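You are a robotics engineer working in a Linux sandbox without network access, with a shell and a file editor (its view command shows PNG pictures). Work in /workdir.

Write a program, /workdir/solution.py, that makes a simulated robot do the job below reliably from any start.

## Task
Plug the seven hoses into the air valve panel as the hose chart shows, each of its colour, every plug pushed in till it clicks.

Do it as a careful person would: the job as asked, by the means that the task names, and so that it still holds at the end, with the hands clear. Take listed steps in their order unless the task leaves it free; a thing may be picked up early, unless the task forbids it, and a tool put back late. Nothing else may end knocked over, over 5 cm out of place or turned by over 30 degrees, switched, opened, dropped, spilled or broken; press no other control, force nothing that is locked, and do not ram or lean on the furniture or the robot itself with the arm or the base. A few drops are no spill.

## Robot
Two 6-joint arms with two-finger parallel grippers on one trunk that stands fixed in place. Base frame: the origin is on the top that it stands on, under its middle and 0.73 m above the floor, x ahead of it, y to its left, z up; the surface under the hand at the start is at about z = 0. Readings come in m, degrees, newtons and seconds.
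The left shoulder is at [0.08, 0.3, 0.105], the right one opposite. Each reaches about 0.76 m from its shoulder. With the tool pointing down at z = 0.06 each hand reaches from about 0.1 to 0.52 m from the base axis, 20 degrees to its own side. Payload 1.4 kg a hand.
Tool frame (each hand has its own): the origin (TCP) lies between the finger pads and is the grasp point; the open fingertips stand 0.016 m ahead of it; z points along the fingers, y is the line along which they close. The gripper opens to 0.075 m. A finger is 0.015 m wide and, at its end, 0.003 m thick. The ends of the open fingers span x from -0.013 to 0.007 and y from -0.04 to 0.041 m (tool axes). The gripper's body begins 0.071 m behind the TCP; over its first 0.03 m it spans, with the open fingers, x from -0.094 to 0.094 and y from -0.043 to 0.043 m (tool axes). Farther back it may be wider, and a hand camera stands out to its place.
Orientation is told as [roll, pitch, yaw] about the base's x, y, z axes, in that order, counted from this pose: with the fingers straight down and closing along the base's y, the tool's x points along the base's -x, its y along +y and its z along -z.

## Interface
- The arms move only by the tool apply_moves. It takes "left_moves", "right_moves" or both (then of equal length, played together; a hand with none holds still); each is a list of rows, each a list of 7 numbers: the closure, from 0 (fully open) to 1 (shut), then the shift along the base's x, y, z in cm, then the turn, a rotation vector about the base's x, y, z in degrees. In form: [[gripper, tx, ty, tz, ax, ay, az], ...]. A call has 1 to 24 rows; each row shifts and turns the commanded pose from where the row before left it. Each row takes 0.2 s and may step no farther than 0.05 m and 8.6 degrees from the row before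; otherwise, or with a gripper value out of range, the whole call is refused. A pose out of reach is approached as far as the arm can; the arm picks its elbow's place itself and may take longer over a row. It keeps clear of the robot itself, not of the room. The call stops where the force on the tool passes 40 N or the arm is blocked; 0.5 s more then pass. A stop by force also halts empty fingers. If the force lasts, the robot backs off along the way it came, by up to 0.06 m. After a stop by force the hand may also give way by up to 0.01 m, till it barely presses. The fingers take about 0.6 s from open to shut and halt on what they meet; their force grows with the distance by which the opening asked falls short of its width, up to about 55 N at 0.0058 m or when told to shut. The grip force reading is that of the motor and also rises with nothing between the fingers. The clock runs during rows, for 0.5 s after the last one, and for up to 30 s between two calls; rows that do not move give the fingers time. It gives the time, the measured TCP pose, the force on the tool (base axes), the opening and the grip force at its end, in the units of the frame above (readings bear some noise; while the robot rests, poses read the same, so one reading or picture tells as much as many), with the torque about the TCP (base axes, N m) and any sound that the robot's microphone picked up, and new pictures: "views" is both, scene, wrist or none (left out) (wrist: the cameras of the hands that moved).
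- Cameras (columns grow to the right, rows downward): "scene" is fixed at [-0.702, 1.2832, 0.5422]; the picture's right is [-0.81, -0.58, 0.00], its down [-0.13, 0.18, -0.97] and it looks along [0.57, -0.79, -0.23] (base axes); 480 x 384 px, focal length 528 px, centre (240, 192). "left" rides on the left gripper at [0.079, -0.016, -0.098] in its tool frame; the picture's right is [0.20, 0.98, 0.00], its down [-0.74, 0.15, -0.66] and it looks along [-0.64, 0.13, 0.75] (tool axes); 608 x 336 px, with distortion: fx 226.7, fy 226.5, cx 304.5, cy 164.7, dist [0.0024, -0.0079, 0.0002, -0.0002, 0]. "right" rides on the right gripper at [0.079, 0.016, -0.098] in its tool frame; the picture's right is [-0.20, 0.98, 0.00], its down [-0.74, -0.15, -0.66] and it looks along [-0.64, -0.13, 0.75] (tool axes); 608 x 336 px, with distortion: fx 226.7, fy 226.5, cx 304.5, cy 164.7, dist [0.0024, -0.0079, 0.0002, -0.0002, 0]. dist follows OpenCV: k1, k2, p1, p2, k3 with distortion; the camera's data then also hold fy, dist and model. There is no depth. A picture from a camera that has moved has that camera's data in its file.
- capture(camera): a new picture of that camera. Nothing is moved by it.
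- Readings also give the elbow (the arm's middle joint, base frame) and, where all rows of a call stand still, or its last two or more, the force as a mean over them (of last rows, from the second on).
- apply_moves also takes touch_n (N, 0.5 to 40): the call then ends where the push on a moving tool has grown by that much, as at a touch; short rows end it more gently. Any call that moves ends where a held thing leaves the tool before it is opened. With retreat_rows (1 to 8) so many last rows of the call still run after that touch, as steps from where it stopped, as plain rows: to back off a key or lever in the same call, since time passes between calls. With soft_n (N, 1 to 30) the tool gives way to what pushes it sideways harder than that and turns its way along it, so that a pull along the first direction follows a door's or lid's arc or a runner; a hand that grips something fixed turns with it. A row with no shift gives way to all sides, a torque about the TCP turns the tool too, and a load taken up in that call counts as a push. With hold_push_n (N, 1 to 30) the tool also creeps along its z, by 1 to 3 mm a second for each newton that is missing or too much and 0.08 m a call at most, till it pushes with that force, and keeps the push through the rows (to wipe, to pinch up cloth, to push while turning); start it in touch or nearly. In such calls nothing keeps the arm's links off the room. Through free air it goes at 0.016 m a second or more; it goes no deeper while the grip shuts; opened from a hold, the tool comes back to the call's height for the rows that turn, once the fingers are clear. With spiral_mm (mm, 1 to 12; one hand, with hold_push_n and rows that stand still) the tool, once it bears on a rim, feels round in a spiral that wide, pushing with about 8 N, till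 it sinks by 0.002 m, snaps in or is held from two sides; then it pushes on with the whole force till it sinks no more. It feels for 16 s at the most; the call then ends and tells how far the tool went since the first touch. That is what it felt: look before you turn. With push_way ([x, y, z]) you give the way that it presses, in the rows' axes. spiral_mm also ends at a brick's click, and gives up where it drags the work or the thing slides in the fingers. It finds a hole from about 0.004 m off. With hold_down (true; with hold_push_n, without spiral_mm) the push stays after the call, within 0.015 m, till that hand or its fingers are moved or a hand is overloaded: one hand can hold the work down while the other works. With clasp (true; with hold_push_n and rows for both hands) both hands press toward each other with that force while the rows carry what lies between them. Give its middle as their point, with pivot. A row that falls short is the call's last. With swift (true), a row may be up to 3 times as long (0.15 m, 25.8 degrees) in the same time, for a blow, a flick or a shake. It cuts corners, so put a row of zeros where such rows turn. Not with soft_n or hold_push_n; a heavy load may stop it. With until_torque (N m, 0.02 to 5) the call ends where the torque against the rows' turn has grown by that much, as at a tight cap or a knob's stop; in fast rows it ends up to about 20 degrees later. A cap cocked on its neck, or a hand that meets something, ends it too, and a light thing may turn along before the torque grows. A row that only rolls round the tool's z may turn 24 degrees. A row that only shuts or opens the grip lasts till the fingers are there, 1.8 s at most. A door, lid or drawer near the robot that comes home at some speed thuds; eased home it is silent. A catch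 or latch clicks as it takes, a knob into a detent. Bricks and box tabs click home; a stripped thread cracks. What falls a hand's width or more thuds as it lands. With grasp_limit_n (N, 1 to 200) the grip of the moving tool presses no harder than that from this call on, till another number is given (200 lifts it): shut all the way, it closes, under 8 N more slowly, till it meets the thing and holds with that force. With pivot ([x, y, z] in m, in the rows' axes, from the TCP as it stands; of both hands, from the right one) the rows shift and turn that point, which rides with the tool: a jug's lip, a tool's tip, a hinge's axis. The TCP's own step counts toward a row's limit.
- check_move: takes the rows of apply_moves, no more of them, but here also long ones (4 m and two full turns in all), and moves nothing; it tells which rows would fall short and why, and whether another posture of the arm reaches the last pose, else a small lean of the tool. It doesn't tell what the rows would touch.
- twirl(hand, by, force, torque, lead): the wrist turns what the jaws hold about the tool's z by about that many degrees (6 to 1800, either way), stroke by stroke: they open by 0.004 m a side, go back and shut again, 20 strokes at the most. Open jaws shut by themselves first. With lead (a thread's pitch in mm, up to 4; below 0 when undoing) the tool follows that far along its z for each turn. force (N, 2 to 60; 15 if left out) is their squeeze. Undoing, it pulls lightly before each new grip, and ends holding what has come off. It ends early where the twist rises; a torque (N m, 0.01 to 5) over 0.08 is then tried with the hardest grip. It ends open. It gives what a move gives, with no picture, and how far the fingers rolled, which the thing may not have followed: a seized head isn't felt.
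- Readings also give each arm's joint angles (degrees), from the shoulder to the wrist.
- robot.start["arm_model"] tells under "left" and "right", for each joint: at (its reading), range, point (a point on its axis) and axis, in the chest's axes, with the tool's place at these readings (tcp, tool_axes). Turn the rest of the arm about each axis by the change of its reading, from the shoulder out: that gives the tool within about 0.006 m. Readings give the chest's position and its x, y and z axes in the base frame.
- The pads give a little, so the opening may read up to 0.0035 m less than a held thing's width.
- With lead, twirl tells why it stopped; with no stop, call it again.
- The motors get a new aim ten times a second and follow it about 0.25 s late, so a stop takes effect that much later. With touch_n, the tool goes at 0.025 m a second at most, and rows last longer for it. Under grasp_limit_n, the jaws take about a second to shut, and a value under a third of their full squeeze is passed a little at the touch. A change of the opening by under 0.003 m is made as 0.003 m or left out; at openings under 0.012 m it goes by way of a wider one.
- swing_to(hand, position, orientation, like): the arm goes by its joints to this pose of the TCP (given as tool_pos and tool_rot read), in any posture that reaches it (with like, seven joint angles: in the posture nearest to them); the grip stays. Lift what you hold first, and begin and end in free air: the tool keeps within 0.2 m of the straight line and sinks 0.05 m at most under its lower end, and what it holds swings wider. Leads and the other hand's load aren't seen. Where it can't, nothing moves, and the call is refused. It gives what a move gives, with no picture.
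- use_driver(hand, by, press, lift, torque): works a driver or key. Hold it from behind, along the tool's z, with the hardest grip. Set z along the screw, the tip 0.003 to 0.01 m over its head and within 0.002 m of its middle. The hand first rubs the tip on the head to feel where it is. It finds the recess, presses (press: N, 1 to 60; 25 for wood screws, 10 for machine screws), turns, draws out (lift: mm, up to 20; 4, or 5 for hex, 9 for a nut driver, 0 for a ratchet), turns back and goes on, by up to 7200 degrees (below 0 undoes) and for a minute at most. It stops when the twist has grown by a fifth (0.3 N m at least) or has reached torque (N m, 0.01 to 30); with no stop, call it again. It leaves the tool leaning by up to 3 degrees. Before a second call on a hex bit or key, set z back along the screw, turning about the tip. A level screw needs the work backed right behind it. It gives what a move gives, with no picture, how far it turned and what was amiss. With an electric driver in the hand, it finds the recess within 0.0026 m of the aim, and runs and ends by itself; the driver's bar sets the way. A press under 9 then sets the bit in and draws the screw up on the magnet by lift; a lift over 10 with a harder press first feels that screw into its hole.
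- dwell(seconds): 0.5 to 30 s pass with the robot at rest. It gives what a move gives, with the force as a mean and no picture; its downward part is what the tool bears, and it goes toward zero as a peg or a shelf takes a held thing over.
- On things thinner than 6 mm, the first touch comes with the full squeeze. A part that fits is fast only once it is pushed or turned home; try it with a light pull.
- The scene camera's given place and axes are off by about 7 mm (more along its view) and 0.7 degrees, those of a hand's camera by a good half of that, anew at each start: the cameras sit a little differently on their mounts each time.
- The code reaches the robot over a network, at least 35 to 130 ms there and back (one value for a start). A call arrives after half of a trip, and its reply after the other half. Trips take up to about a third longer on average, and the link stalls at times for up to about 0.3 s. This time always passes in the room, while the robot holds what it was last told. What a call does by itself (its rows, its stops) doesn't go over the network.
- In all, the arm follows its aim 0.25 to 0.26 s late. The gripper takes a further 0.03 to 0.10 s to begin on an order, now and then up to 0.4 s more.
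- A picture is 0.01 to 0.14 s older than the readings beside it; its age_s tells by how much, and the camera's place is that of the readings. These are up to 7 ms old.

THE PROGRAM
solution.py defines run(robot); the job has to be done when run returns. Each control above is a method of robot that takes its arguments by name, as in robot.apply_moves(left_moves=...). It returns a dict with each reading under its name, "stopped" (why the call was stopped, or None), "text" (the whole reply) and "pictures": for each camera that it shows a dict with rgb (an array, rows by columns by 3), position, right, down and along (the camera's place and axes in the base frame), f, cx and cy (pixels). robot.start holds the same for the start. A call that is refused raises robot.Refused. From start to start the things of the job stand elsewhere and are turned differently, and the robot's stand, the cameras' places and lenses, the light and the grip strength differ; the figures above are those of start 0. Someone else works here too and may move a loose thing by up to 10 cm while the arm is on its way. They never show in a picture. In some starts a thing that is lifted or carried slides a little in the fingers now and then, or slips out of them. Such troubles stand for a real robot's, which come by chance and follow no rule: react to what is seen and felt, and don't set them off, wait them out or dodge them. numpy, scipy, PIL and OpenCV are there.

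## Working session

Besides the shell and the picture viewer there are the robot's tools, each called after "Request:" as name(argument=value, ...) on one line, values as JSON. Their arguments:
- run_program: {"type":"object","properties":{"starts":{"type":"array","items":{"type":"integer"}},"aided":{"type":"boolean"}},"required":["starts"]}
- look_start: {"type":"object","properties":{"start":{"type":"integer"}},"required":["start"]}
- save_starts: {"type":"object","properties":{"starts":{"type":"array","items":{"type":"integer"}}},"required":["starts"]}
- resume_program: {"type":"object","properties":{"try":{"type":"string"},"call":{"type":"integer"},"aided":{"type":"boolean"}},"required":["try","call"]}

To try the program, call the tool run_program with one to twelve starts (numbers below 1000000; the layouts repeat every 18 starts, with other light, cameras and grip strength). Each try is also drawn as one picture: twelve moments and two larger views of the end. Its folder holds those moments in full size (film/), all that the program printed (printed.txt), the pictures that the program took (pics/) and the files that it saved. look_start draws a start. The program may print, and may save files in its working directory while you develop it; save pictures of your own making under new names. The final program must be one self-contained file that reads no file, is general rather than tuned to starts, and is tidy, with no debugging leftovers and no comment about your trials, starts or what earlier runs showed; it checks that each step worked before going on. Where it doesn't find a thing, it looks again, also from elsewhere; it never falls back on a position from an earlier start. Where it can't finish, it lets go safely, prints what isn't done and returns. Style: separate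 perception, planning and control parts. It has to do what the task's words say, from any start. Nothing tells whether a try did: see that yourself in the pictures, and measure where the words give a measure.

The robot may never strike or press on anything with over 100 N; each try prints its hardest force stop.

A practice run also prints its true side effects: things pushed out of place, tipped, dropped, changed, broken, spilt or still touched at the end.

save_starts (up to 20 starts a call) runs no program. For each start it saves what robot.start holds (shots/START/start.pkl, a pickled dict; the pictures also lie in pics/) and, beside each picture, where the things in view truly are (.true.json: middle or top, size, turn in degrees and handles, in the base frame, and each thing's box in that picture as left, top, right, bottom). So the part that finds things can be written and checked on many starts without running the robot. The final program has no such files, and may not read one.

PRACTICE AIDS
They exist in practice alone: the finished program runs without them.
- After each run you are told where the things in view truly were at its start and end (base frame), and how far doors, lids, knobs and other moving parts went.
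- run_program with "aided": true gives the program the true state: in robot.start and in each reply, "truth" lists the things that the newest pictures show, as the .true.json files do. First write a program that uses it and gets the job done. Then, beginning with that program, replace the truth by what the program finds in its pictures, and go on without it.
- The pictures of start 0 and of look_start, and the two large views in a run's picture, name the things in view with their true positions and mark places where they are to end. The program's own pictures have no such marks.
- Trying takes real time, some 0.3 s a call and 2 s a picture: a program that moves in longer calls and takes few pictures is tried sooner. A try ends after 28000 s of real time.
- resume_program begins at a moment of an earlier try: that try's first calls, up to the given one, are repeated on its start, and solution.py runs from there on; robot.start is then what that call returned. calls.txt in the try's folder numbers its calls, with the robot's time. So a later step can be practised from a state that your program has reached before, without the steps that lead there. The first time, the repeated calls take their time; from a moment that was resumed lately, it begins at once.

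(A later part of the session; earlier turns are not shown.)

```bash
cd /workdir; cat src/i_job.py
```

```text
# ======================================================================================
# The job
# ======================================================================================

class Job:
    TRIES, ROUNDS = 12, 3

    def __init__(self, robot):
        start = robot.start
        kinematics = {side: Kinematics(side, start["arm_model"][side], start["chest position"]) for side in SIDES}
        mounts = {side: read_pose(start, side).inverse() @ View(start["pictures"][side]).pose for side in SIDES}
        self.robot, self.calibration = robot, Calibration(kinematics, mounts)
        self.world = World(self.calibration)
        self.hands = {side: Hand(Arm(robot, side, self.calibration), self.world) for side in SIDES}
        self.active, self.lost_at = None, None

    # ---------------------------------------------------------------- moving about

    def rest_pose(self, side):
        """A pose for this hand that leaves the panel to the other one and keeps off the hoses."""
        kinematics, soft = self.calibration.kinematics[side], SoftThings(self.world.soft_things())
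        poses = [Pose(np.r_[kinematics.base[:2], 0.19] + 0.22 * heading(swing), leaning(swing, 0.4))
                 for swing in kinematics.sign * np.array([0.8, 1.1, 1.4])]
        return min(poses, key=lambda pose: soft.cost(side, pose, FULL_OPENING, 0.06))

    def use(self, side, things):
        """The hand of that side, after the other one has made room."""
        if self.active not in (None, side):
            self.hands[self.active].travel(self.rest_pose(self.active), things)
        self.active = side
        return self.hands[side]

    def look_from_best(self, choose, things, least):
        """The view from the pose that choose(viewpoints, joints, soft things) likes best, or None."""
        soft, options = SoftThings(things), []
        for side, hand in self.hands.items():
            worth, tool = choose(hand.viewpoints, hand.arm.q, soft)
            options.append((worth * (1.0 if side == self.active else 0.6), side, tool))
        worth, side, tool = max(options, key=lambda option: option[0])
        if worth <= least:
            return None
        hand = self.use(side, things)
        hand.travel(tool, things, FULL_OPENING)
        return hand.look()

    # ---------------------------------------------------------------- finding things

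    def take_in(self, view):
        """Notes the chart in a view and drops the plugs that have gone; returns it without the panel."""
        world = self.world
        view = view.behind(self.calibration.panel, panel_boxes(tuple(world.seated)))
        for dot in find_chart_dots(view, self.calibration.panel):
            world.dot = dot if world.dot is None else (world.dot + dot) / 2
        for plug in list(world.plugs):
            around = plug.pose.p + grid((-0.01, 0, 0.01), (-0.01, 0, 0.01), [0.0])
            if (shows_well(view.of(plug.colour), around).all()
                    and fullness(view, plug.colour, around, 0.004).max() < 0.3):
                world.forget(plug)
        return view

    def on_table(self, points):
        """Which points lie where a plug can lie on the table and be reached."""
        reach = np.linalg.norm(points[:, None, :2] - POSTS[1:, :2], axis=2).min(1)
        return (points[:, 0] > 0.0) & (reach < 0.68) & (self.world.gaps(points) > 0.003)

    def note_lying(self, view):
        for colour in COLOURS:
            for plug in find_lying_plugs(view, colour, self.on_table):
                if plug.score > 0.85:
                    self.world.note(plug)

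    def find_panel(self):
        """Looks over the table with both hands until the panel's edges are matched; returns the views."""
        shots = []
        for swings in ((-0.6,), (-1.1, 0.0), (0.5,)):
            for side, hand in self.hands.items():
                arm = hand.arm
                for swing in np.multiply(swings, arm.kinematics.sign):
                    tool = Pose(np.r_[arm.kinematics.base[:2], 0.14] + 0.3 * heading(swing), leaning(swing, 0.0))
                    hand.run(joint_line(arm.q, arm.kinematics.inverse(tool)))
                    view = arm.picture()
                    shots.append((*search_panel(view.at(self.calibration.camera(side, arm.q))), side, arm.q, view))
                hand.run(joint_line(arm.q, arm.kinematics.inverse(self.rest_pose(side))))
            shots.sort(key=lambda shot: -shot[0])
            self.calibration.place_panel(shots[0][1])
            views, matched = [], 0
            for _, _, side, q, view in shots:
                self.calibration.arm_moved(side, q)
                matched = max(matched, self.calibration.see_panel(side, q, view, ()))
                views.append(view.at(self.calibration.camera(side, q)))
            if shots[0][0] > 150 and matched > 130:
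                return views
        raise Trouble("the valve panel was not found")

    def survey(self, enough, views=(), middle=None):
        """Looks over the table round the panel, or round a point, until enough() or all is seen."""
        places = grid(np.arange(0.06, 0.7, 0.03), np.arange(-0.81, 0.82, 0.03), [BODY_FLAT])
        if middle is None:
            distance = box_distance(self.calibration.panel.local(places), np.r_[PLATE, -1, 1][None])[:, 0]
            weights = np.exp(-(distance / 0.16) ** 2)
        else:
            weights = np.exp(-(np.linalg.norm(places - middle, axis=1) / 0.13) ** 2)
        keep = self.on_table(places) & (weights > 0.02)
        places, weights, views = places[keep], weights[keep], list(views)
        for _ in range(16):
            for view in views:
                self.note_lying(view)
                weights[np.all([shows_well(view, places + shift) for shift in 0.015 * np.r_[np.eye(3), -np.eye(3)]],
                               axis=0)] *= 0.1
            if enough():
                return
            view = self.look_from_best(lambda poses, q, soft: poses.to_cover(places, weights, q, soft),
                                       self.world.soft_things(), 0.2)
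            if view is None:
                return
            views = [self.take_in(view)]

    def scan(self, search, most):
        """Gives the search up to so many views, until it is sure of its plug."""
        world = self.world
        things = world.soft_things() + ([] if search.anchor is None else world.hanging_hose(search.anchor))
        while not search.sure and len(search.views) < most:
            places = search.places[world.gaps(search.places) > 0.002]
            view = self.look_from_best(lambda poses, q, soft: poses.to_inspect(places, search.views, q, soft), things, 0.0)
            if view is None:
                break
            search.add(self.take_in(view))
        return search

    def free_plug(self, colour, anchor):
        """The other plug of the hose that sits in this socket."""
        world = self.world
        reach = HOSE_LENGTHS[colour] - 0.05
        plug = self.scan(PlugSearch(world, colour, world.mouth(anchor), reach, self.lost_at, anchor), 9).plug
        if plug is None:
            raise Stuck(f"the other plug of the hose in socket {anchor} was not found")
        return plug

    def loose_plugs(self, colour):
        """The plugs to begin a hose with: those of one that has been lost or put down, or else all of the colour."""
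        world, place, known = self.world, self.lost_at, self.world.loose(colour)
        self.lost_at = None
        if place is not None and len(known) < 2 * world.unbegun(colour):
            search = self.scan(PlugSearch(world, colour, place, 0.18, place, None), 5)
            for view in search.views:
                self.note_lying(view)
            if search.plug is not None:
                world.note(search.plug)
                return [plug for plug in (search.plug, world.partner(search.plug)) if plug is not None]
            self.survey(lambda: len(world.loose(colour)) > len(known), middle=place)
        if not world.loose(colour):
            self.survey(lambda: world.loose(colour))
        if not world.loose(colour):
            self.lost_at = self.calibration.panel.p
            raise Trouble(f"no loose {colour} plug was found")
        return world.loose(colour)

    def inspect(self):
        """Looks at all seated plugs; those that are missing count as unplugged again."""
        world, unseen, views = self.world, list(self.world.seated), []
        while unseen and len(views) < 8:
            places = np.array([world.seat(socket).p for socket in unseen]) + BODY_HALF * UP
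            view = self.look_from_best(lambda poses, q, soft: poses.to_inspect(places, views, q, soft, 0.3),
                                       world.soft_things(), 0.0)
            if view is None:
                break
            views.append(view)
            for socket in list(unseen):
                shares = [plug_share(view, world.seated[socket].colour, world.seat(socket)) for view in views]
                votes = sum((share > 0.7) - (share < 0.35) for share in shares if share is not None)
                if votes < -1:
                    print(f"The plug in socket {socket} has come out.")
                    del world.seated[socket]
                if votes < -1 or votes > 0:
                    unseen.remove(socket)

    # ---------------------------------------------------------------- plugging

    def pick(self, hose, source, failures):
        """Takes a plug of the hose, the one in the source socket or else a free one; returns the hand."""
        world = self.world
        anchor = next((n for n in world.ends(hose) if n != source), None)
        if source is not None:
            plugs = [Plug(hose.colour, world.seat(source))]
        else:
            plugs = self.loose_plugs(hose.colour) if anchor is None else [self.free_plug(hose.colour, anchor)]
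        world.seated.pop(source, None)
        try:
            _, grasp = Planner(world, hose, failures).grasp(plugs, self.active)
            self.lost_at = (plugs[0] if grasp is None else grasp.plug).pose.p
            if grasp is None:
                raise Stuck(f"no {hose.colour} plug can be reached")
            things = world.soft_things() + ([] if anchor is None else world.hanging_hose(anchor, grasp.plug))
            hand, partner = self.use(grasp.side, things), world.partner(grasp.plug)
            try:
                hand.take(grasp, things) if source is None else hand.unplug(grasp, source, things)
            finally:
                world.forget(grasp.plug, partner)
        except Trouble:
            if source is not None:
                world.seated[source] = hose
            raise
        hand.leash = None if anchor is None else (anchor, grasp.outlet)
        return hand

    def plug_in(self, hose, source, failures):
        """Brings one plug of the hose into a socket; if that fails, it is put down."""
        world, hand = self.world, self.pick(hose, source, failures)
        planner = Planner(world, hose, failures)
        try:
            insertion = self.bring_home(hand, planner)
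        except Trouble:
            hand.put_down(planner.lay_down(hand.side, hand.held, hand.grasp.outlet, hand.arm.tool), world.soft_things())
            self.lost_at = hand.arm.tool.p
            raise
        world.seated[insertion.socket], self.lost_at = hose, None
        if insertion.landing is not None:
            self.lost_at = 0.6 * insertion.landing + 0.4 * world.mouth(insertion.socket)

    def bring_home(self, hand, planner):
        """Stands the held plug upright, if need be, and inserts it; returns the insertion."""
        things, swivels = self.world.soft_things(), 0
        for _ in range(6):
            cost, insertion = planner.insertion(hand.side, hand.held, hand.grasp.outlet, hand.arm.q)
            swivel_cost, swivel = planner.swivel(hand.side, hand.held, hand.grasp.outlet, hand.arm.q)
            if swivel_cost < cost and swivels < 3:
                swivels += 1
                hand.stand_up(swivel, things)
            elif insertion is None:
                break
            elif hand.insert(insertion, things):
                return insertion
        raise Trouble("the plug could not be brought upright")

    def is_done(self, hose):
        return sorted(self.world.ends(hose)) == sorted(hose.sockets)

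    def connect(self, hose):
        """Plugs one hose in at both ends, trying anew after any trouble."""
        world, failures, setbacks = self.world, 0, 0
        if any(world.seated.get(socket, hose) != hose for socket in hose.sockets):
            return
        while failures < self.TRIES and not self.is_done(hose):
            ends = world.ends(hose)
            source = next((n for n in ends if (n not in hose.sockets if len(ends) == 2 else setbacks > 2)), None)
            if ends and self.lost_at is None:
                self.lost_at = world.mouth(ends[0])
            try:
                if any(hand.arm.pops for hand in self.hands.values()):
                    for hand in self.hands.values():
                        hand.arm.pops = 0
                    self.inspect()
                else:
                    self.plug_in(hose, source, failures)
                    setbacks = 0
            except Trouble as trouble:
                failures += 1
                setbacks = (setbacks + (3 if isinstance(trouble, Stuck) else 1)) * bool(world.ends(hose))
                print(f"Hose {hose.sockets[0]}-{hose.sockets[1]}: {trouble}; trying again.")
                self.let_go()
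        self.lost_at = None

    def let_go(self):
        """Opens and lifts a hand that has been left down among the things."""
        if self.active is not None and self.hands[self.active].arm.tool.p[2] < 0.1:
            with contextlib.suppress(Trouble):
                self.hands[self.active].release()

    def prepare(self):
        for side, hand in self.hands.items():
            self.calibration.see_fingers(side, View(self.robot.start["pictures"][side]), hand.arm.width)
        views = [self.take_in(view) for view in self.find_panel()]
        for side, hand in self.hands.items():
            lens = View(self.robot.start["pictures"][side]).at(self.calibration.mount(side))
            hand.viewpoints = Viewpoints(self.world, side, lens.cut_off(gripper_horizon(lens, side, FULL_OPENING)))
        self.survey(lambda: all(len(self.world.loose(colour)) >= 2 * [hose.colour for hose in CHART].count(colour)
                                for colour in COLOURS), views)

    def run(self):
        self.prepare()
        for _ in range(self.ROUNDS):
            for hose in CHART:
                self.connect(hose)
            with contextlib.suppress(Trouble):
                self.inspect()
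            if all(map(self.is_done, CHART)):
                return

    def finish(self):
        """Takes the hands away and tells what is not done."""
        self.let_go()
        for side, hand in self.hands.items():
            for _ in range(2):
                with contextlib.suppress(Trouble):
                    hand.travel(self.rest_pose(side), self.world.soft_things())
                    break
        for hose in CHART:
            if not self.is_done(hose):
                print(f"Not done: the {hose.colour} hose from socket {hose.sockets[0]} to {hose.sockets[1]}.")
        if all(map(self.is_done, CHART)):
            print("All seven hoses are plugged in.")


def run(robot):
    job = Job(robot)
    try:
        job.run()
    except Trouble as trouble:
        print(f"Stopped: {trouble}.")
    job.finish()
```

```bash
cd /workdir; cat src/e_world.py
```

```text
# ======================================================================================
# Planning: what stands where
# ======================================================================================

@functools.cache
def hand_model(side, opening):
    """The hand as boxes in the tool frame, points on them, and the room that each point needs."""
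    x0, thickness, z0, z1 = FINGER_STEPS.T
    finger = np.c_[x0, 0 * x0 + 0.0075, 0 * x0 + opening / 2, thickness + opening / 2, z0, z1]

    def mirrored(boxes):
        return boxes[:, [0, 1, 3, 2, 4, 5]] * [1, 1, -1, -1, 1, 1]

    boxes = np.vstack([finger, mirrored(finger), HAND_BOXES if side == "left" else mirrored(HAND_BOXES)])
    points = np.vstack([grid(*[np.linspace(low, high, 2 + int((high - low) / 0.016)) for low, high in box.reshape(3, 2)])
                        for box in boxes])
    points = points[(box_distance(points, boxes).min(1) > -1e-6) & (points[:, 2] > -0.135)]
    return boxes, points, 0.06 * (FINGERTIP - points[:, 2])


@functools.cache
def solids(filled):
    """All that a hand can knock against on the panel, as boxes in the panel's frame."""
    collars = [(x - 0.008, x + 0.008, y - 0.008, y + 0.008, 0, COLLAR_TOP) for x, y in SOCKETS.values()]
    return np.vstack([panel_boxes(filled), collars, np.r_[PLATE, 0, PLATE_TOP]])


def misfit(a, b):
    """How unlike the two ends of an untouched hose these plugs lie."""
    gap = b.pose.p - a.pose.p
    return (abs(np.linalg.norm(gap) - PLUG_SPACING) / 0.03 + np.linalg.norm(a.axis - b.axis)
            + abs(gap @ (a.axis + b.axis)) / 0.1)


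def pair_up(plugs):
    """The pairs among plugs of one colour that lie like the two ends of one hose."""
    def best(rest):
        if len(rest) < 2:
            return 0.0, []
        options = [best(rest[1:])]
        for other in rest[1:]:
            if misfit(rest[0], other) < 2:
                cost, pairs = best([plug for plug in rest[1:] if plug is not other])
                options.append((cost + misfit(rest[0], other) - 2, pairs + [(rest[0], other)]))
        return min(options, key=lambda option: option[0])

    return best(list(plugs)[:10])[1]


class World:
    """The panel with its seated plugs, the chart and the loose plugs, as far as they are known."""

    def __init__(self, calibration):
        self.calibration = calibration
        self.dot, self.seated, self.plugs = None, {}, []

    def mouth(self, socket):
        return self.calibration.panel.apply(np.r_[SOCKETS[socket], COLLAR_TOP])

    def outlet(self, socket):
        """Where the hose leaves a plug that is seated in this socket."""
        return self.mouth(socket) + UP * (BODY_HALF - CONE_END)

    def seat(self, socket):
        return plug_pose(self.mouth(socket) + UP * BODY_HALF, -UP)

    def note(self, plug):
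        """Enters a loose plug in place of what was known there; returns whether it is new."""
        twins = [other for other in self.loose(plug.colour) if np.linalg.norm(other.pose.p - plug.pose.p) < 0.015]
        self.forget(*twins)
        self.plugs.append(plug)
        return not twins

    def forget(self, *plugs):
        self.plugs = [plug for plug in self.plugs if plug not in plugs]

    def loose(self, colour):
        return [plug for plug in self.plugs if plug.colour == colour]

    def pairs(self):
        return [pair for colour in COLOURS for pair in pair_up(self.loose(colour))]

    def partner(self, plug):
        return next((b if a is plug else a for a, b in self.pairs() if plug in (a, b)), None)

    def unbegun(self, colour):
        """How many hoses of this colour are in no socket."""
        return sum(hose.colour == colour and not self.ends(hose) for hose in CHART)

    def rested(self, plug):
        """The plug set on the table or the plate, if it was seen to be in it or just over it."""
        rings = BODY_RINGS + CONE_RINGS + STEM_RINGS
        points = self.calibration.panel.local(plug.pose.apply([UP * z for _, z in rings]))
        floor = PLATE_TOP * (box_distance(points, np.r_[PLATE, -1, 1][None])[:, 0] < -0.002)
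        gap = (points[:, 2] - floor - np.array(rings)[:, 0] * math.sqrt(1 - min(1.0, plug.axis[2] ** 2))).min()
        return Plug(plug.colour, plug.pose.shifted(-gap * UP * (gap < 0.003)), plug.score)

    def ends(self, hose):
        return [socket for socket, other in self.seated.items() if other == hose]

    def slack(self, anchor, point, way):
        """How much hose is left over if it runs from its socket to a point that it leaves in this direction."""
        chord = self.outlet(anchor) - point
        bends = np.arccos(np.clip([-unit(chord)[2], unit(chord) @ way], -1, 1))
        return HOSE_LENGTHS[self.seated[anchor].colour] - np.linalg.norm(chord) - 0.016 * (bends - np.sin(bends)).sum()

    def held_slack(self, anchor, tool, held, outlet):
        """The same for a hose that leaves the fingers on this side of the tool's x."""
        rear = held.apply(UP * CONE_END)
        gate = np.array([max(rear[0], 0.012) if outlet > 0 else min(rear[0], -0.008 - 0.7 * (PAD - rear)[2]),
                         0.0, rear[2] - 0.8 * (PAD - rear)[2]])
        return self.slack(anchor, tool.apply(gate), outlet * tool.R[:, 0]) - 1.3 * np.linalg.norm(gate - rear)

    def chart_gap(self, points):
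        """Distance from the chart's stand; without its dot, from wherever it may be."""
        x, y, z = self.calibration.panel.local(points).T
        front, beside = PLATE[1] + 0.005, np.abs(y + 0.01) - 0.34
        if self.dot is not None:
            front = np.maximum(front, self.dot[0] - CHART_FOOT - 0.13 * np.abs(y - self.dot[1]))
            beside = np.maximum(y - self.dot[1] - CHART_LEFT, self.dot[1] - CHART_RIGHT - y)
        ahead = (front - x) * math.cos(CHART_LEAN) + z * math.sin(CHART_LEAN)
        return np.max([ahead, beside, z - CHART_TOP], axis=0)

    def gaps(self, points):
        """Each point's distance from the nearest hard thing."""
        posts = np.linalg.norm(points[:, None, :2] - POSTS[:, :2], axis=2) - POSTS[:, 2]
        gaps = np.min([points[:, 2], self.chart_gap(points), np.maximum(posts, points[:, 2:] - POSTS[:, 3]).min(1)], 0)
        local = self.calibration.panel.local(points)
        near = (local[:, 2] < 0.11) & (np.abs(local[:, :2]) < (0.18, 0.22)).all(1)
        gaps[near] = np.minimum(gaps[near], box_distance(local[near], solids(tuple(self.seated))).min(1, initial=1.0))
        return gaps

    def clearance(self, side, tool, opening):
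        _, points, room = hand_model(side, opening)
        return (self.gaps(tool.apply(points)) - room).min()

    def headroom(self, side, tool, opening):
        """How far the hand can sink before it meets the table or the panel."""
        points, boxes = self.calibration.panel.local(tool.apply(hand_model(side, opening)[1])), solids(tuple(self.seated))
        over = ((points[:, None, :2] > boxes[:, [0, 2]]) & (points[:, None, :2] < boxes[:, [1, 3]])).all(2)
        return (points[:, 2] - (over * boxes[:, 5]).max(1)).min()

    def soft_things(self, without=None):
        """Points on the hoses and loose plugs, each with what it costs to touch it."""
        things = [(np.zeros((0, 3)), 0.0)]
        for hose in CHART:
            if len(self.ends(hose)) == 2:
                a, b = map(self.outlet, self.ends(hose))
                things.append((hose_curve(a, UP, b, UP, HOSE_LENGTHS[hose.colour]), 0.1))
        for a, b in self.pairs():
            if without not in (a, b):
                things.append((hose_curve(a.rear, -a.axis, b.rear, -b.axis, HOSE_LENGTHS[a.colour]), 0.5))
        things += [(plug.pose.apply(np.outer(np.linspace(CONE_END, STEM_END, 6), UP)), 1.0)
                   for plug in self.plugs if plug is not without]
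        return things

    def hanging_hose(self, anchor, plug=None):
        """The same for a hose with one plug seated; without the other's place, wherever it may hang."""
        start, length = self.outlet(anchor), HOSE_LENGTHS[self.seated[anchor].colour]
        if plug is not None:
            curve = hose_curve(start, UP, plug.rear, -plug.axis, length)
            play = 0.018 * np.sin(np.linspace(0, math.pi, len(curve)))[:, None]
            aside = unit(np.cross(UP, plug.rear - start))
            return [(curve + play * way, 0.1) for way in (0 * UP, UP, UP / 2 + aside, UP / 2 - aside)]
        return [(hose_curve(start, UP, start + 0.06 * heading(angle) - 0.02 * UP, UP, length), 0.05)
                for angle in np.arange(6) * math.pi / 3]


class SoftThings:
    """Tells how badly a hand would brush against things that give way."""

    def __init__(self, things):
        self.points = np.vstack([points for points, _ in things])
        self.weights = np.concatenate([np.full(len(points), weight) for points, weight in things])

    def cost(self, side, tool, opening, margin=0.01):
        local = tool.local(self.points)
        near = (np.abs(local - [0, 0, -0.08]) < np.add((0.1, 0.065, 0.1), margin)).all(1)
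        gaps = box_distance(local[near], hand_model(side, opening)[0]).min(1, initial=1.0)
        return float(np.clip(1 - gaps / margin, 0, 1) @ self.weights[near])


class PlugSearch:
    """The search within a radius for a plug in any posture that is not among the known ones.

    With an anchor it has to be the free plug of the hose in that socket. places tells where to look next.
    """

    def __init__(self, world, colour, middle, radius, likely, anchor):
        self.world, self.colour, self.anchor, self.area = world, colour, anchor, (middle, radius)
        self.likely, self.views, self.plug, self.sure = likely * (1, 1, 0), [], None, False
        self.places = self.likely + grid((-0.05, 0, 0.05), (-0.05, 0, 0.05), [0.015])

    def is_new(self, points):
        new = np.ones(len(points), bool)
        for plug in self.world.loose(self.colour) if self.world.unbegun(self.colour) else []:
            new &= np.linalg.norm((points - plug.pose.p)[:, :2], axis=1) > 0.022
        for socket in self.world.seated:
            new &= np.linalg.norm(points - self.world.seat(socket).p, axis=1) > 0.018
        return new

    def allowed(self, points):
        middle, radius = self.area
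        return ((self.world.gaps(points) > 0.003) & (np.linalg.norm((points - middle)[:, :2], axis=1) < radius)
                & self.is_new(points))

    def lies_in_a_pair(self, plug):
        """Whether a view shows the plug beside another one, as the two of an untouched hose lie."""
        def distance(points):
            return np.linalg.norm((points - plug.pose.p)[..., :2], axis=-1)

        return any(distance(one.pose.p) < 0.025 and misfit(one, other) < 1 for view in self.views for one, other in
                   itertools.permutations(find_lying_plugs(view, self.colour, lambda points: distance(points) < 0.08), 2))

    def likelihood(self, plug):
        """How likely this is the wanted plug; zero or less if it is not to be taken for it."""
        if not self.is_new(plug.pose.p[None])[0]:
            return 0.0
        if self.anchor is None:
            return plug.score
        if self.world.unbegun(self.colour) and self.lies_in_a_pair(plug):
            return 0.0
        ties = np.mean([joined(view, self.colour, self.world.seat(self.anchor).p, plug.pose.p) for view in self.views])
        return plug.score + 0.3 * ties - 15 * max(0.0, -self.world.slack(self.anchor, plug.rear, -plug.axis))

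    def best(self, views, least):
        found = [(self.likelihood(plug), plug) for plug in find_plugs(views, self.colour, self.allowed, *self.area)]
        likelihood, plug = max(found, key=lambda option: option[0], default=(0.0, None))
        return self.world.rested(plug) if likelihood > least else None

    def add(self, view):
        self.views.append(view)
        if len(self.views) > 1:
            self.plug = self.best(self.views, 0.3) or (self.best(self.views[-2:], 0.75) if self.views[2:] else None)
        if self.plug is not None:
            self.places = self.plug.pose.apply(np.outer((-0.012, 0.0, 0.012), UP))
            shares = [plug_share(view, self.colour, self.plug.pose) or 0.0 for view in self.views]
            self.sure = sum(share > 0.5 for share in shares) >= 3 or self.plug.score > 0.88
            return
        middle, radius = self.area
        hints = plug_hints(self.views, self.colour, self.allowed, middle, radius)
        around = [middle * (1, 1, 0) + share * radius * heading(angle) + UP * z
                  for share, angle, z in grid((0.25, 0.5, 0.8), np.arange(12) * math.pi / 6, (0.01, 0.045))]
        self.places = hints[np.argsort(np.linalg.norm(hints - self.likely, axis=1))[:12]] if len(hints) else np.array(around)
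```

```bash
cd /workdir; cat src/f_plan.py
```

```text
# ======================================================================================
# Planning: ways, viewpoints, grasps and insertions
# ======================================================================================

def joint_line(start, end, step=7.0):
    """Joint readings on the straight way to the end, without the start."""
    count = math.ceil(np.abs(end - start).max() / step)
    return [start + (end - start) * k / count for k in range(1, count + 1)]


def raised(kinematics, q, level, berth):
    """Joint readings with the tool at least this high and this far from the robot's posts, as nearly as the arm can."""
    tool = kinematics.forward(q)
    away = (tool.p - POSTS[:, :3]) * (1, 1, 0)
    shift = np.maximum(0.0, berth - np.linalg.norm(away, axis=1)) @ unit(away)
    if tool.p[2] > level - 0.01 and not shift.any():
        return q
    out = heading(-kinematics.sign * math.radians(q[0]))
    for lean, inward in sorted(grid(np.arange(0, 0.9, 0.15), np.arange(0, 0.2, 0.025)).tolist(),
                               key=lambda option: option[0] + 12 * option[1]):
        lifted = kinematics.inverse(Pose(np.r_[tool.p[:2], max(level, tool.p[2])] + shift - inward * out,
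                                         turn(np.cross(out, UP) * lean) @ tool.R))
        if lifted is not None and kinematics.margin(lifted) > 1:
            return lifted
    return q


def tautness(slack):
    """What it costs to leave a hose no more than this much slack."""
    return (max(0.0, 0.08 - slack) / 0.035) ** 2


def plan_route(world, soft, side, start, end, opening, held, leash, lift):
    """The joint path that lifts, crosses and lowers the hand with the least risk, or None.

    leash is the socket of the held plug's hose and the side on which it leaves the fingers; lift is
    the least level of the crossing.
    """
    calibration, options = world.calibration, {}
    kinematics = calibration.kinematics[side]
    allowed = min(0.0, *(world.clearance(side, calibration.tool(side, q), opening) for q in (start, end))) - 0.004
    for berth, level in itertools.product((0.0, 0.24), np.maximum((0.0, 0.075, 0.1, 0.13, 0.17, 0.21, 0.26), lift)):
        stops = [start, raised(kinematics, start, level, berth), raised(kinematics, end, level, berth), end]
        if np.array(stops).tobytes() in options:
            continue
        path = [q for a, b in zip(stops, stops[1:]) for q in joint_line(a, b)] or [end]
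        checked = [q for a, b in zip(stops, stops[1:]) for q in joint_line(a, b, 4.0)][:-1]
        cost, least = 0.03 * len(checked), 1.0
        for q in checked:
            tool = calibration.tool(side, q)
            gap = world.clearance(side, tool, opening)
            if held is not None:
                gap = min(gap, world.gaps((tool @ held).apply([UP * STEM_END]))[0] - 0.004)
            if leash is not None:
                cost += 0.2 * tautness(world.held_slack(leash[0], tool, held, leash[1]))
            cost += 3 * max(0.0, 1 - gap / 0.02) ** 2 + 0.3 * soft.cost(side, tool, opening, 0.02)
            least = min(least, gap)
        options[np.array(stops).tobytes()] = (cost if least > allowed else np.inf, path)
    cost, path = min(options.values(), key=lambda option: option[0])
    return path if cost < np.inf else None


class Viewpoints:
    """Poses of one hand from which to look, and the choice of the next one."""

    def __init__(self, world, side, lens):
        """lens is a view from this hand, with the open fingers cut out."""
        self.world, self.side = world, side
        self.lens, self.tools, joints = lens.at(Pose(np.zeros(3), np.eye(3))), [], []
        kinematics = world.calibration.kinematics[side]
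        for swing, reach, z, roll, lean in grid(kinematics.sign * np.radians(np.arange(-78, 91, 12)),
                                                np.arange(0.15, 0.5, 0.055), (0.11, 0.15, 0.21), np.radians((-90, -45, 0, 45, 90)), (0.0, 0.45)):
            R = leaning(swing, lean) @ turn(UP * roll)
            tool = Pose(np.r_[kinematics.base[:2], z] + reach * heading(swing), R)
            q = kinematics.inverse(tool)
            if q is not None and kinematics.margin(q) > 0:
                self.tools.append(tool)
                joints.append(q)
        cameras = [tool @ world.calibration.mount(side) for tool in self.tools]
        self.joints, self.eyes = np.array(joints), np.array([camera.p for camera in cameras])
        self.axes = np.array([camera.R for camera in cameras])

    def sight(self, points):
        """For each pose and point: whether it is in the picture, and the ray to it."""
        rays = points - self.eyes[:, None]
        return self.lens.shows(rays @ self.axes, border=20), rays

    def best(self, gains, q, soft):
        """The best worth and pose among those that are free, given what each would show."""
        worth = gains / (1 + np.abs(self.joints - q)[:, :5].max(1) / 120 + np.abs(self.joints - q)[:, 5] / 300)
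        best = (0.0, None)
        for k in np.argsort(-worth)[:400]:
            tool = self.tools[k]
            if worth[k] <= best[0]:
                break
            if (self.world.calibration.margin(self.side, tool) > 3
                    and self.world.clearance(self.side, tool, FULL_OPENING) > 0.02):
                value = worth[k] / (1 + 4 * soft.cost(self.side, tool, FULL_OPENING, 0.02))
                best = max(best, (value, tool), key=lambda option: option[0])
        return best

    def to_cover(self, points, weights, q, soft):
        """The pose that shows the most of these places on the table."""
        shown, rays = self.sight(points)
        steep = np.linalg.norm(rays, axis=2) < np.minimum(0.36, -2.0 * rays[..., 2])
        return self.best((shown & steep) @ weights, q, soft)

    def to_inspect(self, points, views, q, soft, near=0.2):
        """The pose that shows these points from near by and from a new side."""
        shown, rays = self.sight(points)
        gains = shown * np.minimum(1, near / np.linalg.norm(rays, axis=2)) ** 2
        for view in views:
            parallax = np.linalg.norm(unit(rays) - unit(points - view.pose.p), axis=2)
            gains *= np.where(view.shows(points), np.minimum(1, parallax / 0.8), 1)
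        panel, boxes = self.world.calibration.panel, panel_boxes(tuple(self.world.seated))
        boxes = boxes[box_distance(panel.local(points), boxes).min(0, initial=1.0) > 0]
        for k in np.nonzero(gains.any(1))[0]:
            gains[k] *= first_hit(boxes, panel.local(self.eyes[k]), rays[k] @ panel.R) > 0.98
        return self.best(gains.sum(1), q, soft)


@dataclass
class Grasp:
    """A way to take a plug: with which hand, along which line, and how it then lies in the tool.

    outlet is the side of the tool's x on which the hose leaves the fingers; opening is theirs before they close.
    """
    side: str
    plug: Plug
    closing: np.ndarray
    held: Pose
    outlet: int
    opening: float

    @property
    def tool(self):
        return tool_for(self.plug.pose.p, self.plug.axis, self.closing, self.held)


@dataclass
class Insertion:
    """How a plug goes into a socket.

    A hose's first plug is brought in low from the outset, so that the other one trails to the landing.
    """
    socket: int
    closing: np.ndarray
    outset: Pose = None
    landing: np.ndarray = None

    def tool(self, world, held, height=BODY_HALF - STEM_END):
        """The tool's pose with the plug's tip this high over the socket's mouth."""
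        return tool_for(world.mouth(self.socket) + UP * (height + STEM_END), -UP, self.closing, held)

    def lookout(self, world, held):
        """The pose from which the plug and the socket are looked at before the plug is set down."""
        return self.tool(world, held, 0.014).shifted(0.005 * self.closing)


class MouthSearch:
    """The odds of where a socket's mouth truly is, given where the plug's tip has missed it."""

    def __init__(self, seen):
        self.places = seen + grid(*[np.arange(-4, 4.1, 0.25) * MM] * 2, [0.0])
        self.odds = self.bell(seen, 0.0008) + 0.08 * self.bell(seen, 0.002)

    def bell(self, middle, width):
        return np.exp(-0.5 * (np.linalg.norm((self.places - middle)[:, :2], axis=1) / width) ** 2)

    def missed(self, place):
        self.odds *= 1 - 0.93 * np.minimum(1, 1.3 * self.bell(place, 0.0008))

    def best(self):
        size = math.isqrt(len(self.odds))
        return self.places[cv2.GaussianBlur(self.odds.reshape(size, size), (0, 0), 2.5).argmax()]


@dataclass
class Swivel:
    """A push against a block's wall that turns the plug between the pads until it points down."""
    spot: np.ndarray
    inward: np.ndarray
    sense: int
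    slope: float
    angle: float

    TIP_HEIGHT = 0.012

    def pose(self, world, held, share, gap=0.0):
        """The tool's pose, the plug in the tool and its tip when this share of the turn is done."""
        panel = world.calibration.panel
        inward, slope = panel.R @ self.inward, self.slope + share * (math.pi / 2 - self.slope)
        sin, cos = math.sin(slope), math.cos(slope)
        off = max(STEM_RADIUS * sin, 0.0068 * sin - (STEM_END - BODY_HALF) * cos) + gap
        tip = panel.apply(self.spot) - inward * off + UP * (self.TIP_HEIGHT + STEM_RADIUS * cos)
        held, axis = swivelled(held, (1 - share) * hold_angle(held) + share * self.angle), inward * cos - UP * sin
        return tool_for(tip - STEM_END * axis, axis, self.sense * skew(UP) @ inward, held), held, tip


class Planner:
    """Chooses how to bring the next plug of a hose into a socket.

    A hose is begun at an outer socket, so that its other plug comes to lie on free table; where its own
    sockets do not serve, the first plug waits in another one and is moved last. Each choice comes with a
    cost; failures add chance to the costs, so that a new try differs from one that failed.
    """

    NO_LANDING, WAITING, FETCHING = 15.0, 3.0, 30.0
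    SPOTS = [(np.r_[a + (b - a) * t, 0.0], heading(wall[4])) for wall in WALLS for a, b in [(wall[:2], wall[2:4])]
             for t in np.linspace(0, 1, 2 + int(np.linalg.norm(b - a) / 0.025))]

    def __init__(self, world, hose, failures=0):
        self.world, self.hose, self.length = world, hose, HOSE_LENGTHS[hose.colour]
        self.random, self.failures = np.random.default_rng(failures), failures
        self.soft, self.anchor = SoftThings(world.soft_things()), next(iter(world.ends(hose)), None)
        self.sockets = [n for n in hose.sockets if n not in world.seated]
        if self.anchor is None:
            outer = [n for n in OUTER_SOCKETS if n not in world.seated
                     and min(np.linalg.norm(SOCKETS[n] - SOCKETS[m]) for m in hose.sockets) < self.length - 0.1]
            own = [n for n in outer if n in hose.sockets]
            serve = min(map(self.socket_cost, own), default=np.inf) <= 2 * self.WAITING + 2
            self.sockets = own if serve else outer or self.sockets

    def pose_cost(self, side, tool, opening, soft, squeeze=0.0):
        """What speaks against a pose; it may lie by the squeeze too low."""
        margin = self.world.calibration.margin(side, tool)
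        if margin < 3:
            return np.inf
        clearance = self.world.clearance(side, tool.shifted(1.5 * squeeze * UP), opening) - 0.5 * squeeze
        if clearance < 0:
            return np.inf
        return (max(0.0, 1 - margin / 12) + max(0.0, 1 - clearance / 0.005) + soft.cost(side, tool, opening)
                + 0.3 * min(self.failures, 4) * self.random.random())

    def leash_cost(self, tool, held, outlet):
        slack = 1.0 if self.anchor is None else self.world.held_slack(self.anchor, tool, held, outlet)
        return tautness(slack) if slack > 0.025 else np.inf

    def landing_cost(self, place, way):
        """How hard it would be to take the hose's free plug and insert it, if it lay here and pointed this way."""
        world = self.world
        edge = box_distance(world.calibration.panel.local([place]), np.r_[PLATE, -1, 1][None])[0, 0]
        if edge < 0 or world.chart_gap(place[None])[0] < 0.06:
            return np.inf
        cost = 3 * max(0.0, 1 - edge / 0.05) + np.clip(
            1 - np.linalg.norm(self.soft.points - place, axis=1) / 0.06, 0, 1) @ self.soft.weights / 4
        for aside in (-0.03, 0.03):
            centre, closing, options = place + aside * np.cross(UP, way), np.cross(UP, way), [self.NO_LANDING]
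            for side, sign, degrees in itertools.product(SIDES, (1, -1), (170, 150, 10)):
                tool = tool_for(centre, unit(way - 0.2 * UP), sign * closing, holding(math.radians(degrees), END_HOLD))
                taking = self.pose_cost(side, tool, PICK_OPENING, self.soft, 0.005) if tool.R[2, 2] < 0 else np.inf
                if taking < min(options):
                    options.append(taking + self.ending_cost(side, degrees, 1 if degrees > 90 else -1))
            cost += min(options) / 2
        return cost

    def landings(self):
        """Where the hose's free plug had best lie: costs and places."""
        mouth, options = self.world.mouth(self.anchor) * (1, 1, 0), []
        seated = np.reshape([self.world.mouth(n) * (1, 1, 0) - mouth for n in self.world.seated if n != self.anchor], (-1, 3))
        for angle, distance in grid(np.radians(np.arange(0, 360, 15)), np.arange(self.length - TRAIL_SLACK, 0.12, -0.045)):
            way = heading(angle)
            across = np.linalg.norm(seated - np.outer(np.clip(seated @ way, 0, distance), way), axis=1)
            place = mouth + distance * way + UP * 0.01
            arch = 30 * (self.length - TRAIL_SLACK - distance)
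            options.append((self.landing_cost(place, way) + arch + np.clip(1.5 - across / 0.03, 0, 1).sum(), place))
        return sorted((option for option in options if option[0] < np.inf), key=lambda option: option[0])

    @property
    def best_landing(self):
        return min([self.NO_LANDING] + [cost for cost, _ in self.landings])

    @functools.cache
    def sequel(self, socket):
        """The planner for the hose's other plug once this one is in the socket."""
        world = copy.copy(self.world)
        world.seated = {**world.seated, socket: self.hose}
        return Planner(world, self.hose, self.failures)

    def laid_out(self, side, held, insertion, tool):
        """The insertion with the best outset and landing for a hand now at this pose, with their cost."""
        mouth, base = self.world.mouth(insertion.socket), self.world.calibration.kinematics[side].base
        best = (np.inf, insertion)
        for cost, place in self.sequel(insertion.socket).landings:
            cost += 2 * np.linalg.norm(place - tool.p)
            for beyond in (0.07, 0.04, 0.015, -0.01) if cost < best[0] else ():
                centre = place + beyond * unit((place - mouth) * (1, 1, 0)) + UP * 0.075
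                swing = np.angle(complex(*(centre - base)[:2]) / complex(*(mouth - base)[:2]))
                for lean in (0.0, 0.3, -0.3):
                    axis = turn(lean * unit(np.cross(centre - base, UP))) @ -UP
                    outset = tool_for(centre, axis, turn(UP * swing) @ insertion.closing, held)
                    total = cost + 15 * (0.07 - beyond) + abs(lean) + self.pose_cost(side, outset, 0.013, self.soft)
                    if total < best[0]:
                        best = (total, Insertion(insertion.socket, insertion.closing, outset, place))
        return best

    @functools.cache
    def socket_cost(self, socket):
        """What the rest of the hose will cost once this plug is in the socket."""
        if self.anchor is None:
            return self.sequel(socket).best_landing + self.WAITING * (socket not in self.hose.sockets)
        return sum(min(self.reach_cost(side, self.anchor) + self.reach_cost(side, last) for side in SIDES)
                   for last in self.sockets if last != socket)

    def reach_cost(self, side, socket):
        margin = max(self.world.calibration.margin(side, Insertion(socket, heading(angle)).tool(
            self.world, holding(1.2, END_HOLD), 0.02)) for angle in np.arange(12) * math.pi / 6)
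        return min(self.NO_LANDING, max(0.0, 15 - margin) ** 2 / 50)

    def lay_down(self, side, held, outlet, tool):
        """The pose over free table at which a hand that is now at this pose had best let go of a plug, or None."""
        landings = (self.sequel(min(self.sockets, key=self.socket_cost)) if self.anchor is None else self).landings
        best = (np.inf, None)
        for (cost, place), angle in itertools.product(landings[:8], np.radians(np.arange(0, 360, 30))):
            pose = Pose(place + 0.06 * UP, leaning(angle, 0.0))
            cost += (self.pose_cost(side, pose, PICK_OPENING, self.soft) + self.leash_cost(pose, held, outlet)
                     + 2 * np.linalg.norm(place - tool.p) + 0.2 * np.linalg.norm(turn_between(tool.R, pose.R)))
            best = min(best, (cost, pose), key=lambda option: option[0])
        return best[1]

    def distance_cost(self, place):
        """What it costs to bring a plug from this place to the best of the sockets."""
        costs = np.array([self.socket_cost(socket) for socket in self.sockets])
        return (5 * np.linalg.norm([self.world.mouth(socket) - place for socket in self.sockets], axis=1)
                + costs - costs.min()).min()

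    def insertions(self, side, held, outlet):
        """All ways to push this held plug home, with their costs."""
        options, kinematics = [], self.world.calibration.kinematics[side]
        slant = 4 * max(0.0, abs(hold_angle(held) - math.radians(82)) - math.radians(12))
        for socket, angle in itertools.product(self.sockets, np.radians(np.arange(0, 360, 15))):
            insertion = Insertion(socket, heading(angle))
            tool = insertion.tool(self.world, held)
            if self.world.calibration.margin(side, tool.shifted(0.03 * UP)) < 2:
                continue
            cost = self.pose_cost(side, tool, 0.025, self.soft) + self.leash_cost(tool, held, outlet)
            if cost < np.inf:
                _, at, axes = kinematics.chain(kinematics.inverse(tool))
                levers = np.cross(axes[3:], self.world.mouth(socket) - at[3:])[:, 2]
                cost += slant + (np.linalg.norm(levers) / 0.07) ** 2
                options.append((cost + self.socket_cost(socket), insertion))
        return options

    @functools.cache
    def insertion_cost(self, side, degrees, outlet):
        if not UPRIGHT[0] < math.radians(degrees) < UPRIGHT[1]:
            return np.inf
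        return min((cost for cost, _ in self.insertions(side, holding(math.radians(degrees), END_HOLD), outlet)),
                   default=np.inf)

    def insertion(self, side, held, outlet, q):
        """The best insertion from these joint readings, with its cost."""
        kinematics, best = self.world.calibration.kinematics[side], (np.inf, np.inf, None)
        if not is_upright(held, 0.12):
            return best[1:]
        options = [(cost + ((kinematics.inverse(insertion.tool(self.world, held))[5] - q[5]) / 150) ** 2, cost, insertion)
                   for cost, insertion in self.insertions(side, held, outlet)]
        options.sort(key=lambda option: option[0])
        for socket in self.sockets:
            for total, cost, insertion in [option for option in options if option[2].socket == socket][:3]:
                if self.anchor is None:
                    extra, insertion = self.laid_out(side, held, insertion, kinematics.forward(q))
                    total += min(extra, self.NO_LANDING) - self.sequel(socket).best_landing
                best = min(best, (total, cost, insertion), key=lambda option: option[0])
        return best[1:]

    @functools.cache
    def wall_cost(self, side, spot, sense, slope, degrees, outlet):
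        """The cost of standing at a wall with the plug at this slope and at this angle in the tool."""
        swivel = Swivel(*self.SPOTS[spot], sense, math.radians(slope), 0.0)
        tool, held, _ = swivel.pose(self.world, holding(math.radians(degrees), END_HOLD), 0.0)
        if self.world.calibration.margin(side, tool.shifted(0.03 * UP)) < 2:
            return np.inf
        return (self.pose_cost(side, tool, 0.013, self.soft) + 0.5 * max(0.0, 0.9 + tool.R[2, 2]) / 0.1
                + 0.5 * self.leash_cost(tool, held, outlet))

    def swivels(self, side, degrees, outlet):
        """All ways to stand a plug upright that lies at this angle in the tool; costs include the insertion."""
        options = []
        for end, spot, slope in itertools.product((60, 70, 80, 90), range(len(self.SPOTS)), (14, 25, 40, 55, 70)):
            sense, cost = int(np.sign(degrees - end)), 1.0 + 2 * (slope < 25) + self.insertion_cost(side, end, outlet)
            if abs(degrees - end) >= 15 and cost < np.inf and (slope < 70 or abs(degrees - end) < 45):
                cost += self.wall_cost(side, spot, sense, slope, degrees, outlet)
                if cost < np.inf:
                    cost += (self.wall_cost(side, spot, sense, 90, end, outlet) + self.spot_cost(spot)
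                             + 0.02 * max(0, abs(degrees - end) + slope - 115))
                    options.append((cost, Swivel(*self.SPOTS[spot], sense, math.radians(slope), math.radians(end))))
        return [option for option in options if option[0] < np.inf]

    @functools.cache
    def spot_cost(self, spot):
        return 0.6 * self.distance_cost(self.world.calibration.panel.apply(self.SPOTS[spot][0]))

    def swivel(self, side, held, outlet, q):
        """The best swivel from these joint readings, with its cost."""
        calibration = self.world.calibration

        def total(option):
            start = calibration.kinematics[side].inverse(option[1].pose(self.world, held, 0.0)[0])
            return np.inf if start is None else option[0] + (np.abs(start - q).max() / 150) ** 2

        degrees = 5 * round(math.degrees(hold_angle(held)) / 5)
        for cost, swivel in sorted(self.swivels(side, degrees, outlet), key=total):
            tools = [swivel.pose(self.world, held, share)[0] for share in np.linspace(0, 1, 6)]
            if all(calibration.margin(side, tool) > 1 and self.world.clearance(side, tool, 0.013) > -0.001
                   for tool in tools):
                return cost, swivel
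        return np.inf, None

    @functools.cache
    def ending_cost(self, side, degrees, outlet):
        direct = self.insertion_cost(side, degrees, outlet)
        return min([direct] + [cost for cost, _ in self.swivels(side, degrees, outlet)])

    def grasps(self, plug, squeeze, opening):
        """All ways to take the plug, with their costs."""
        hose = [] if self.anchor is None else self.world.hanging_hose(self.anchor, plug)
        soft, options = SoftThings(self.world.soft_things(plug) + hose), []
        back = -plug.axis if self.anchor is None else 0.5 * unit(self.world.outlet(self.anchor) - plug.rear) - plug.axis
        for degrees, spin in itertools.product(range(-30, 211, 10), np.radians(np.arange(0, 360, 10))):
            closing = plug.pose.R @ heading(spin)
            for along in (END_HOLD, MIDDLE_HOLD) if 60 <= degrees <= 110 else (END_HOLD,):
                held = holding(math.radians(degrees), along)
                tool = tool_for(plug.pose.p, plug.axis, closing, held)
                if tool.R[2, 2] > -0.5:
                    continue
                for side in SIDES:
                    cost = self.pose_cost(side, tool, opening, soft, squeeze)
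                    above = tool.shifted(0.04 * approach_way(plug, tool))
                    if cost < np.inf:
                        cost += (0.5 * self.pose_cost(side, above, opening, soft) + 0.5 * abs(closing[2])
                                 + (1 + tool.R[2, 2]) * (3 if self.anchor is None else 7))
                        grasp = Grasp(side, plug, closing, held, 1 if back @ tool.R[:, 0] > 0 else -1, opening)
                        options.append((cost + 0.5 * (along == END_HOLD), degrees, grasp))
        return options

    def grasp(self, plugs, active):
        """The best grasp on any of the plugs, with its cost; the active side is preferred.

        At worst it only serves to fetch the plug and to lay it down where it is easier to take.
        """
        best = (np.inf, None)
        for squeeze, opening in ((0.0055, PICK_OPENING), (0.009, PICK_OPENING), (0.009, NARROW_OPENING)):
            options = [(cost + distance + 0.4 * (grasp.side != active), degrees, grasp)
                       for plug in plugs for distance in [self.distance_cost(plug.pose.p)]
                       for cost, degrees, grasp in self.grasps(plug, squeeze, opening)]
            for cost, degrees, grasp in sorted(options, key=lambda option: option[0]):
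                if cost < best[0]:
                    direct = hold_place(grasp.held) > END_HOLD + MM
                    rest = (self.insertion_cost if direct else self.ending_cost)(grasp.side, degrees, grasp.outlet)
                    best = min(best, (cost + min(rest, self.FETCHING), grasp), key=lambda option: option[0])
            if best[0] < self.FETCHING:
                break
        return best


def approach_way(plug, tool):
    """The direction from which the open fingers come to a plug."""
    return UP if abs(plug.axis[2]) < 0.4 else unit(UP - 2 * tool.R[:, 2])
```

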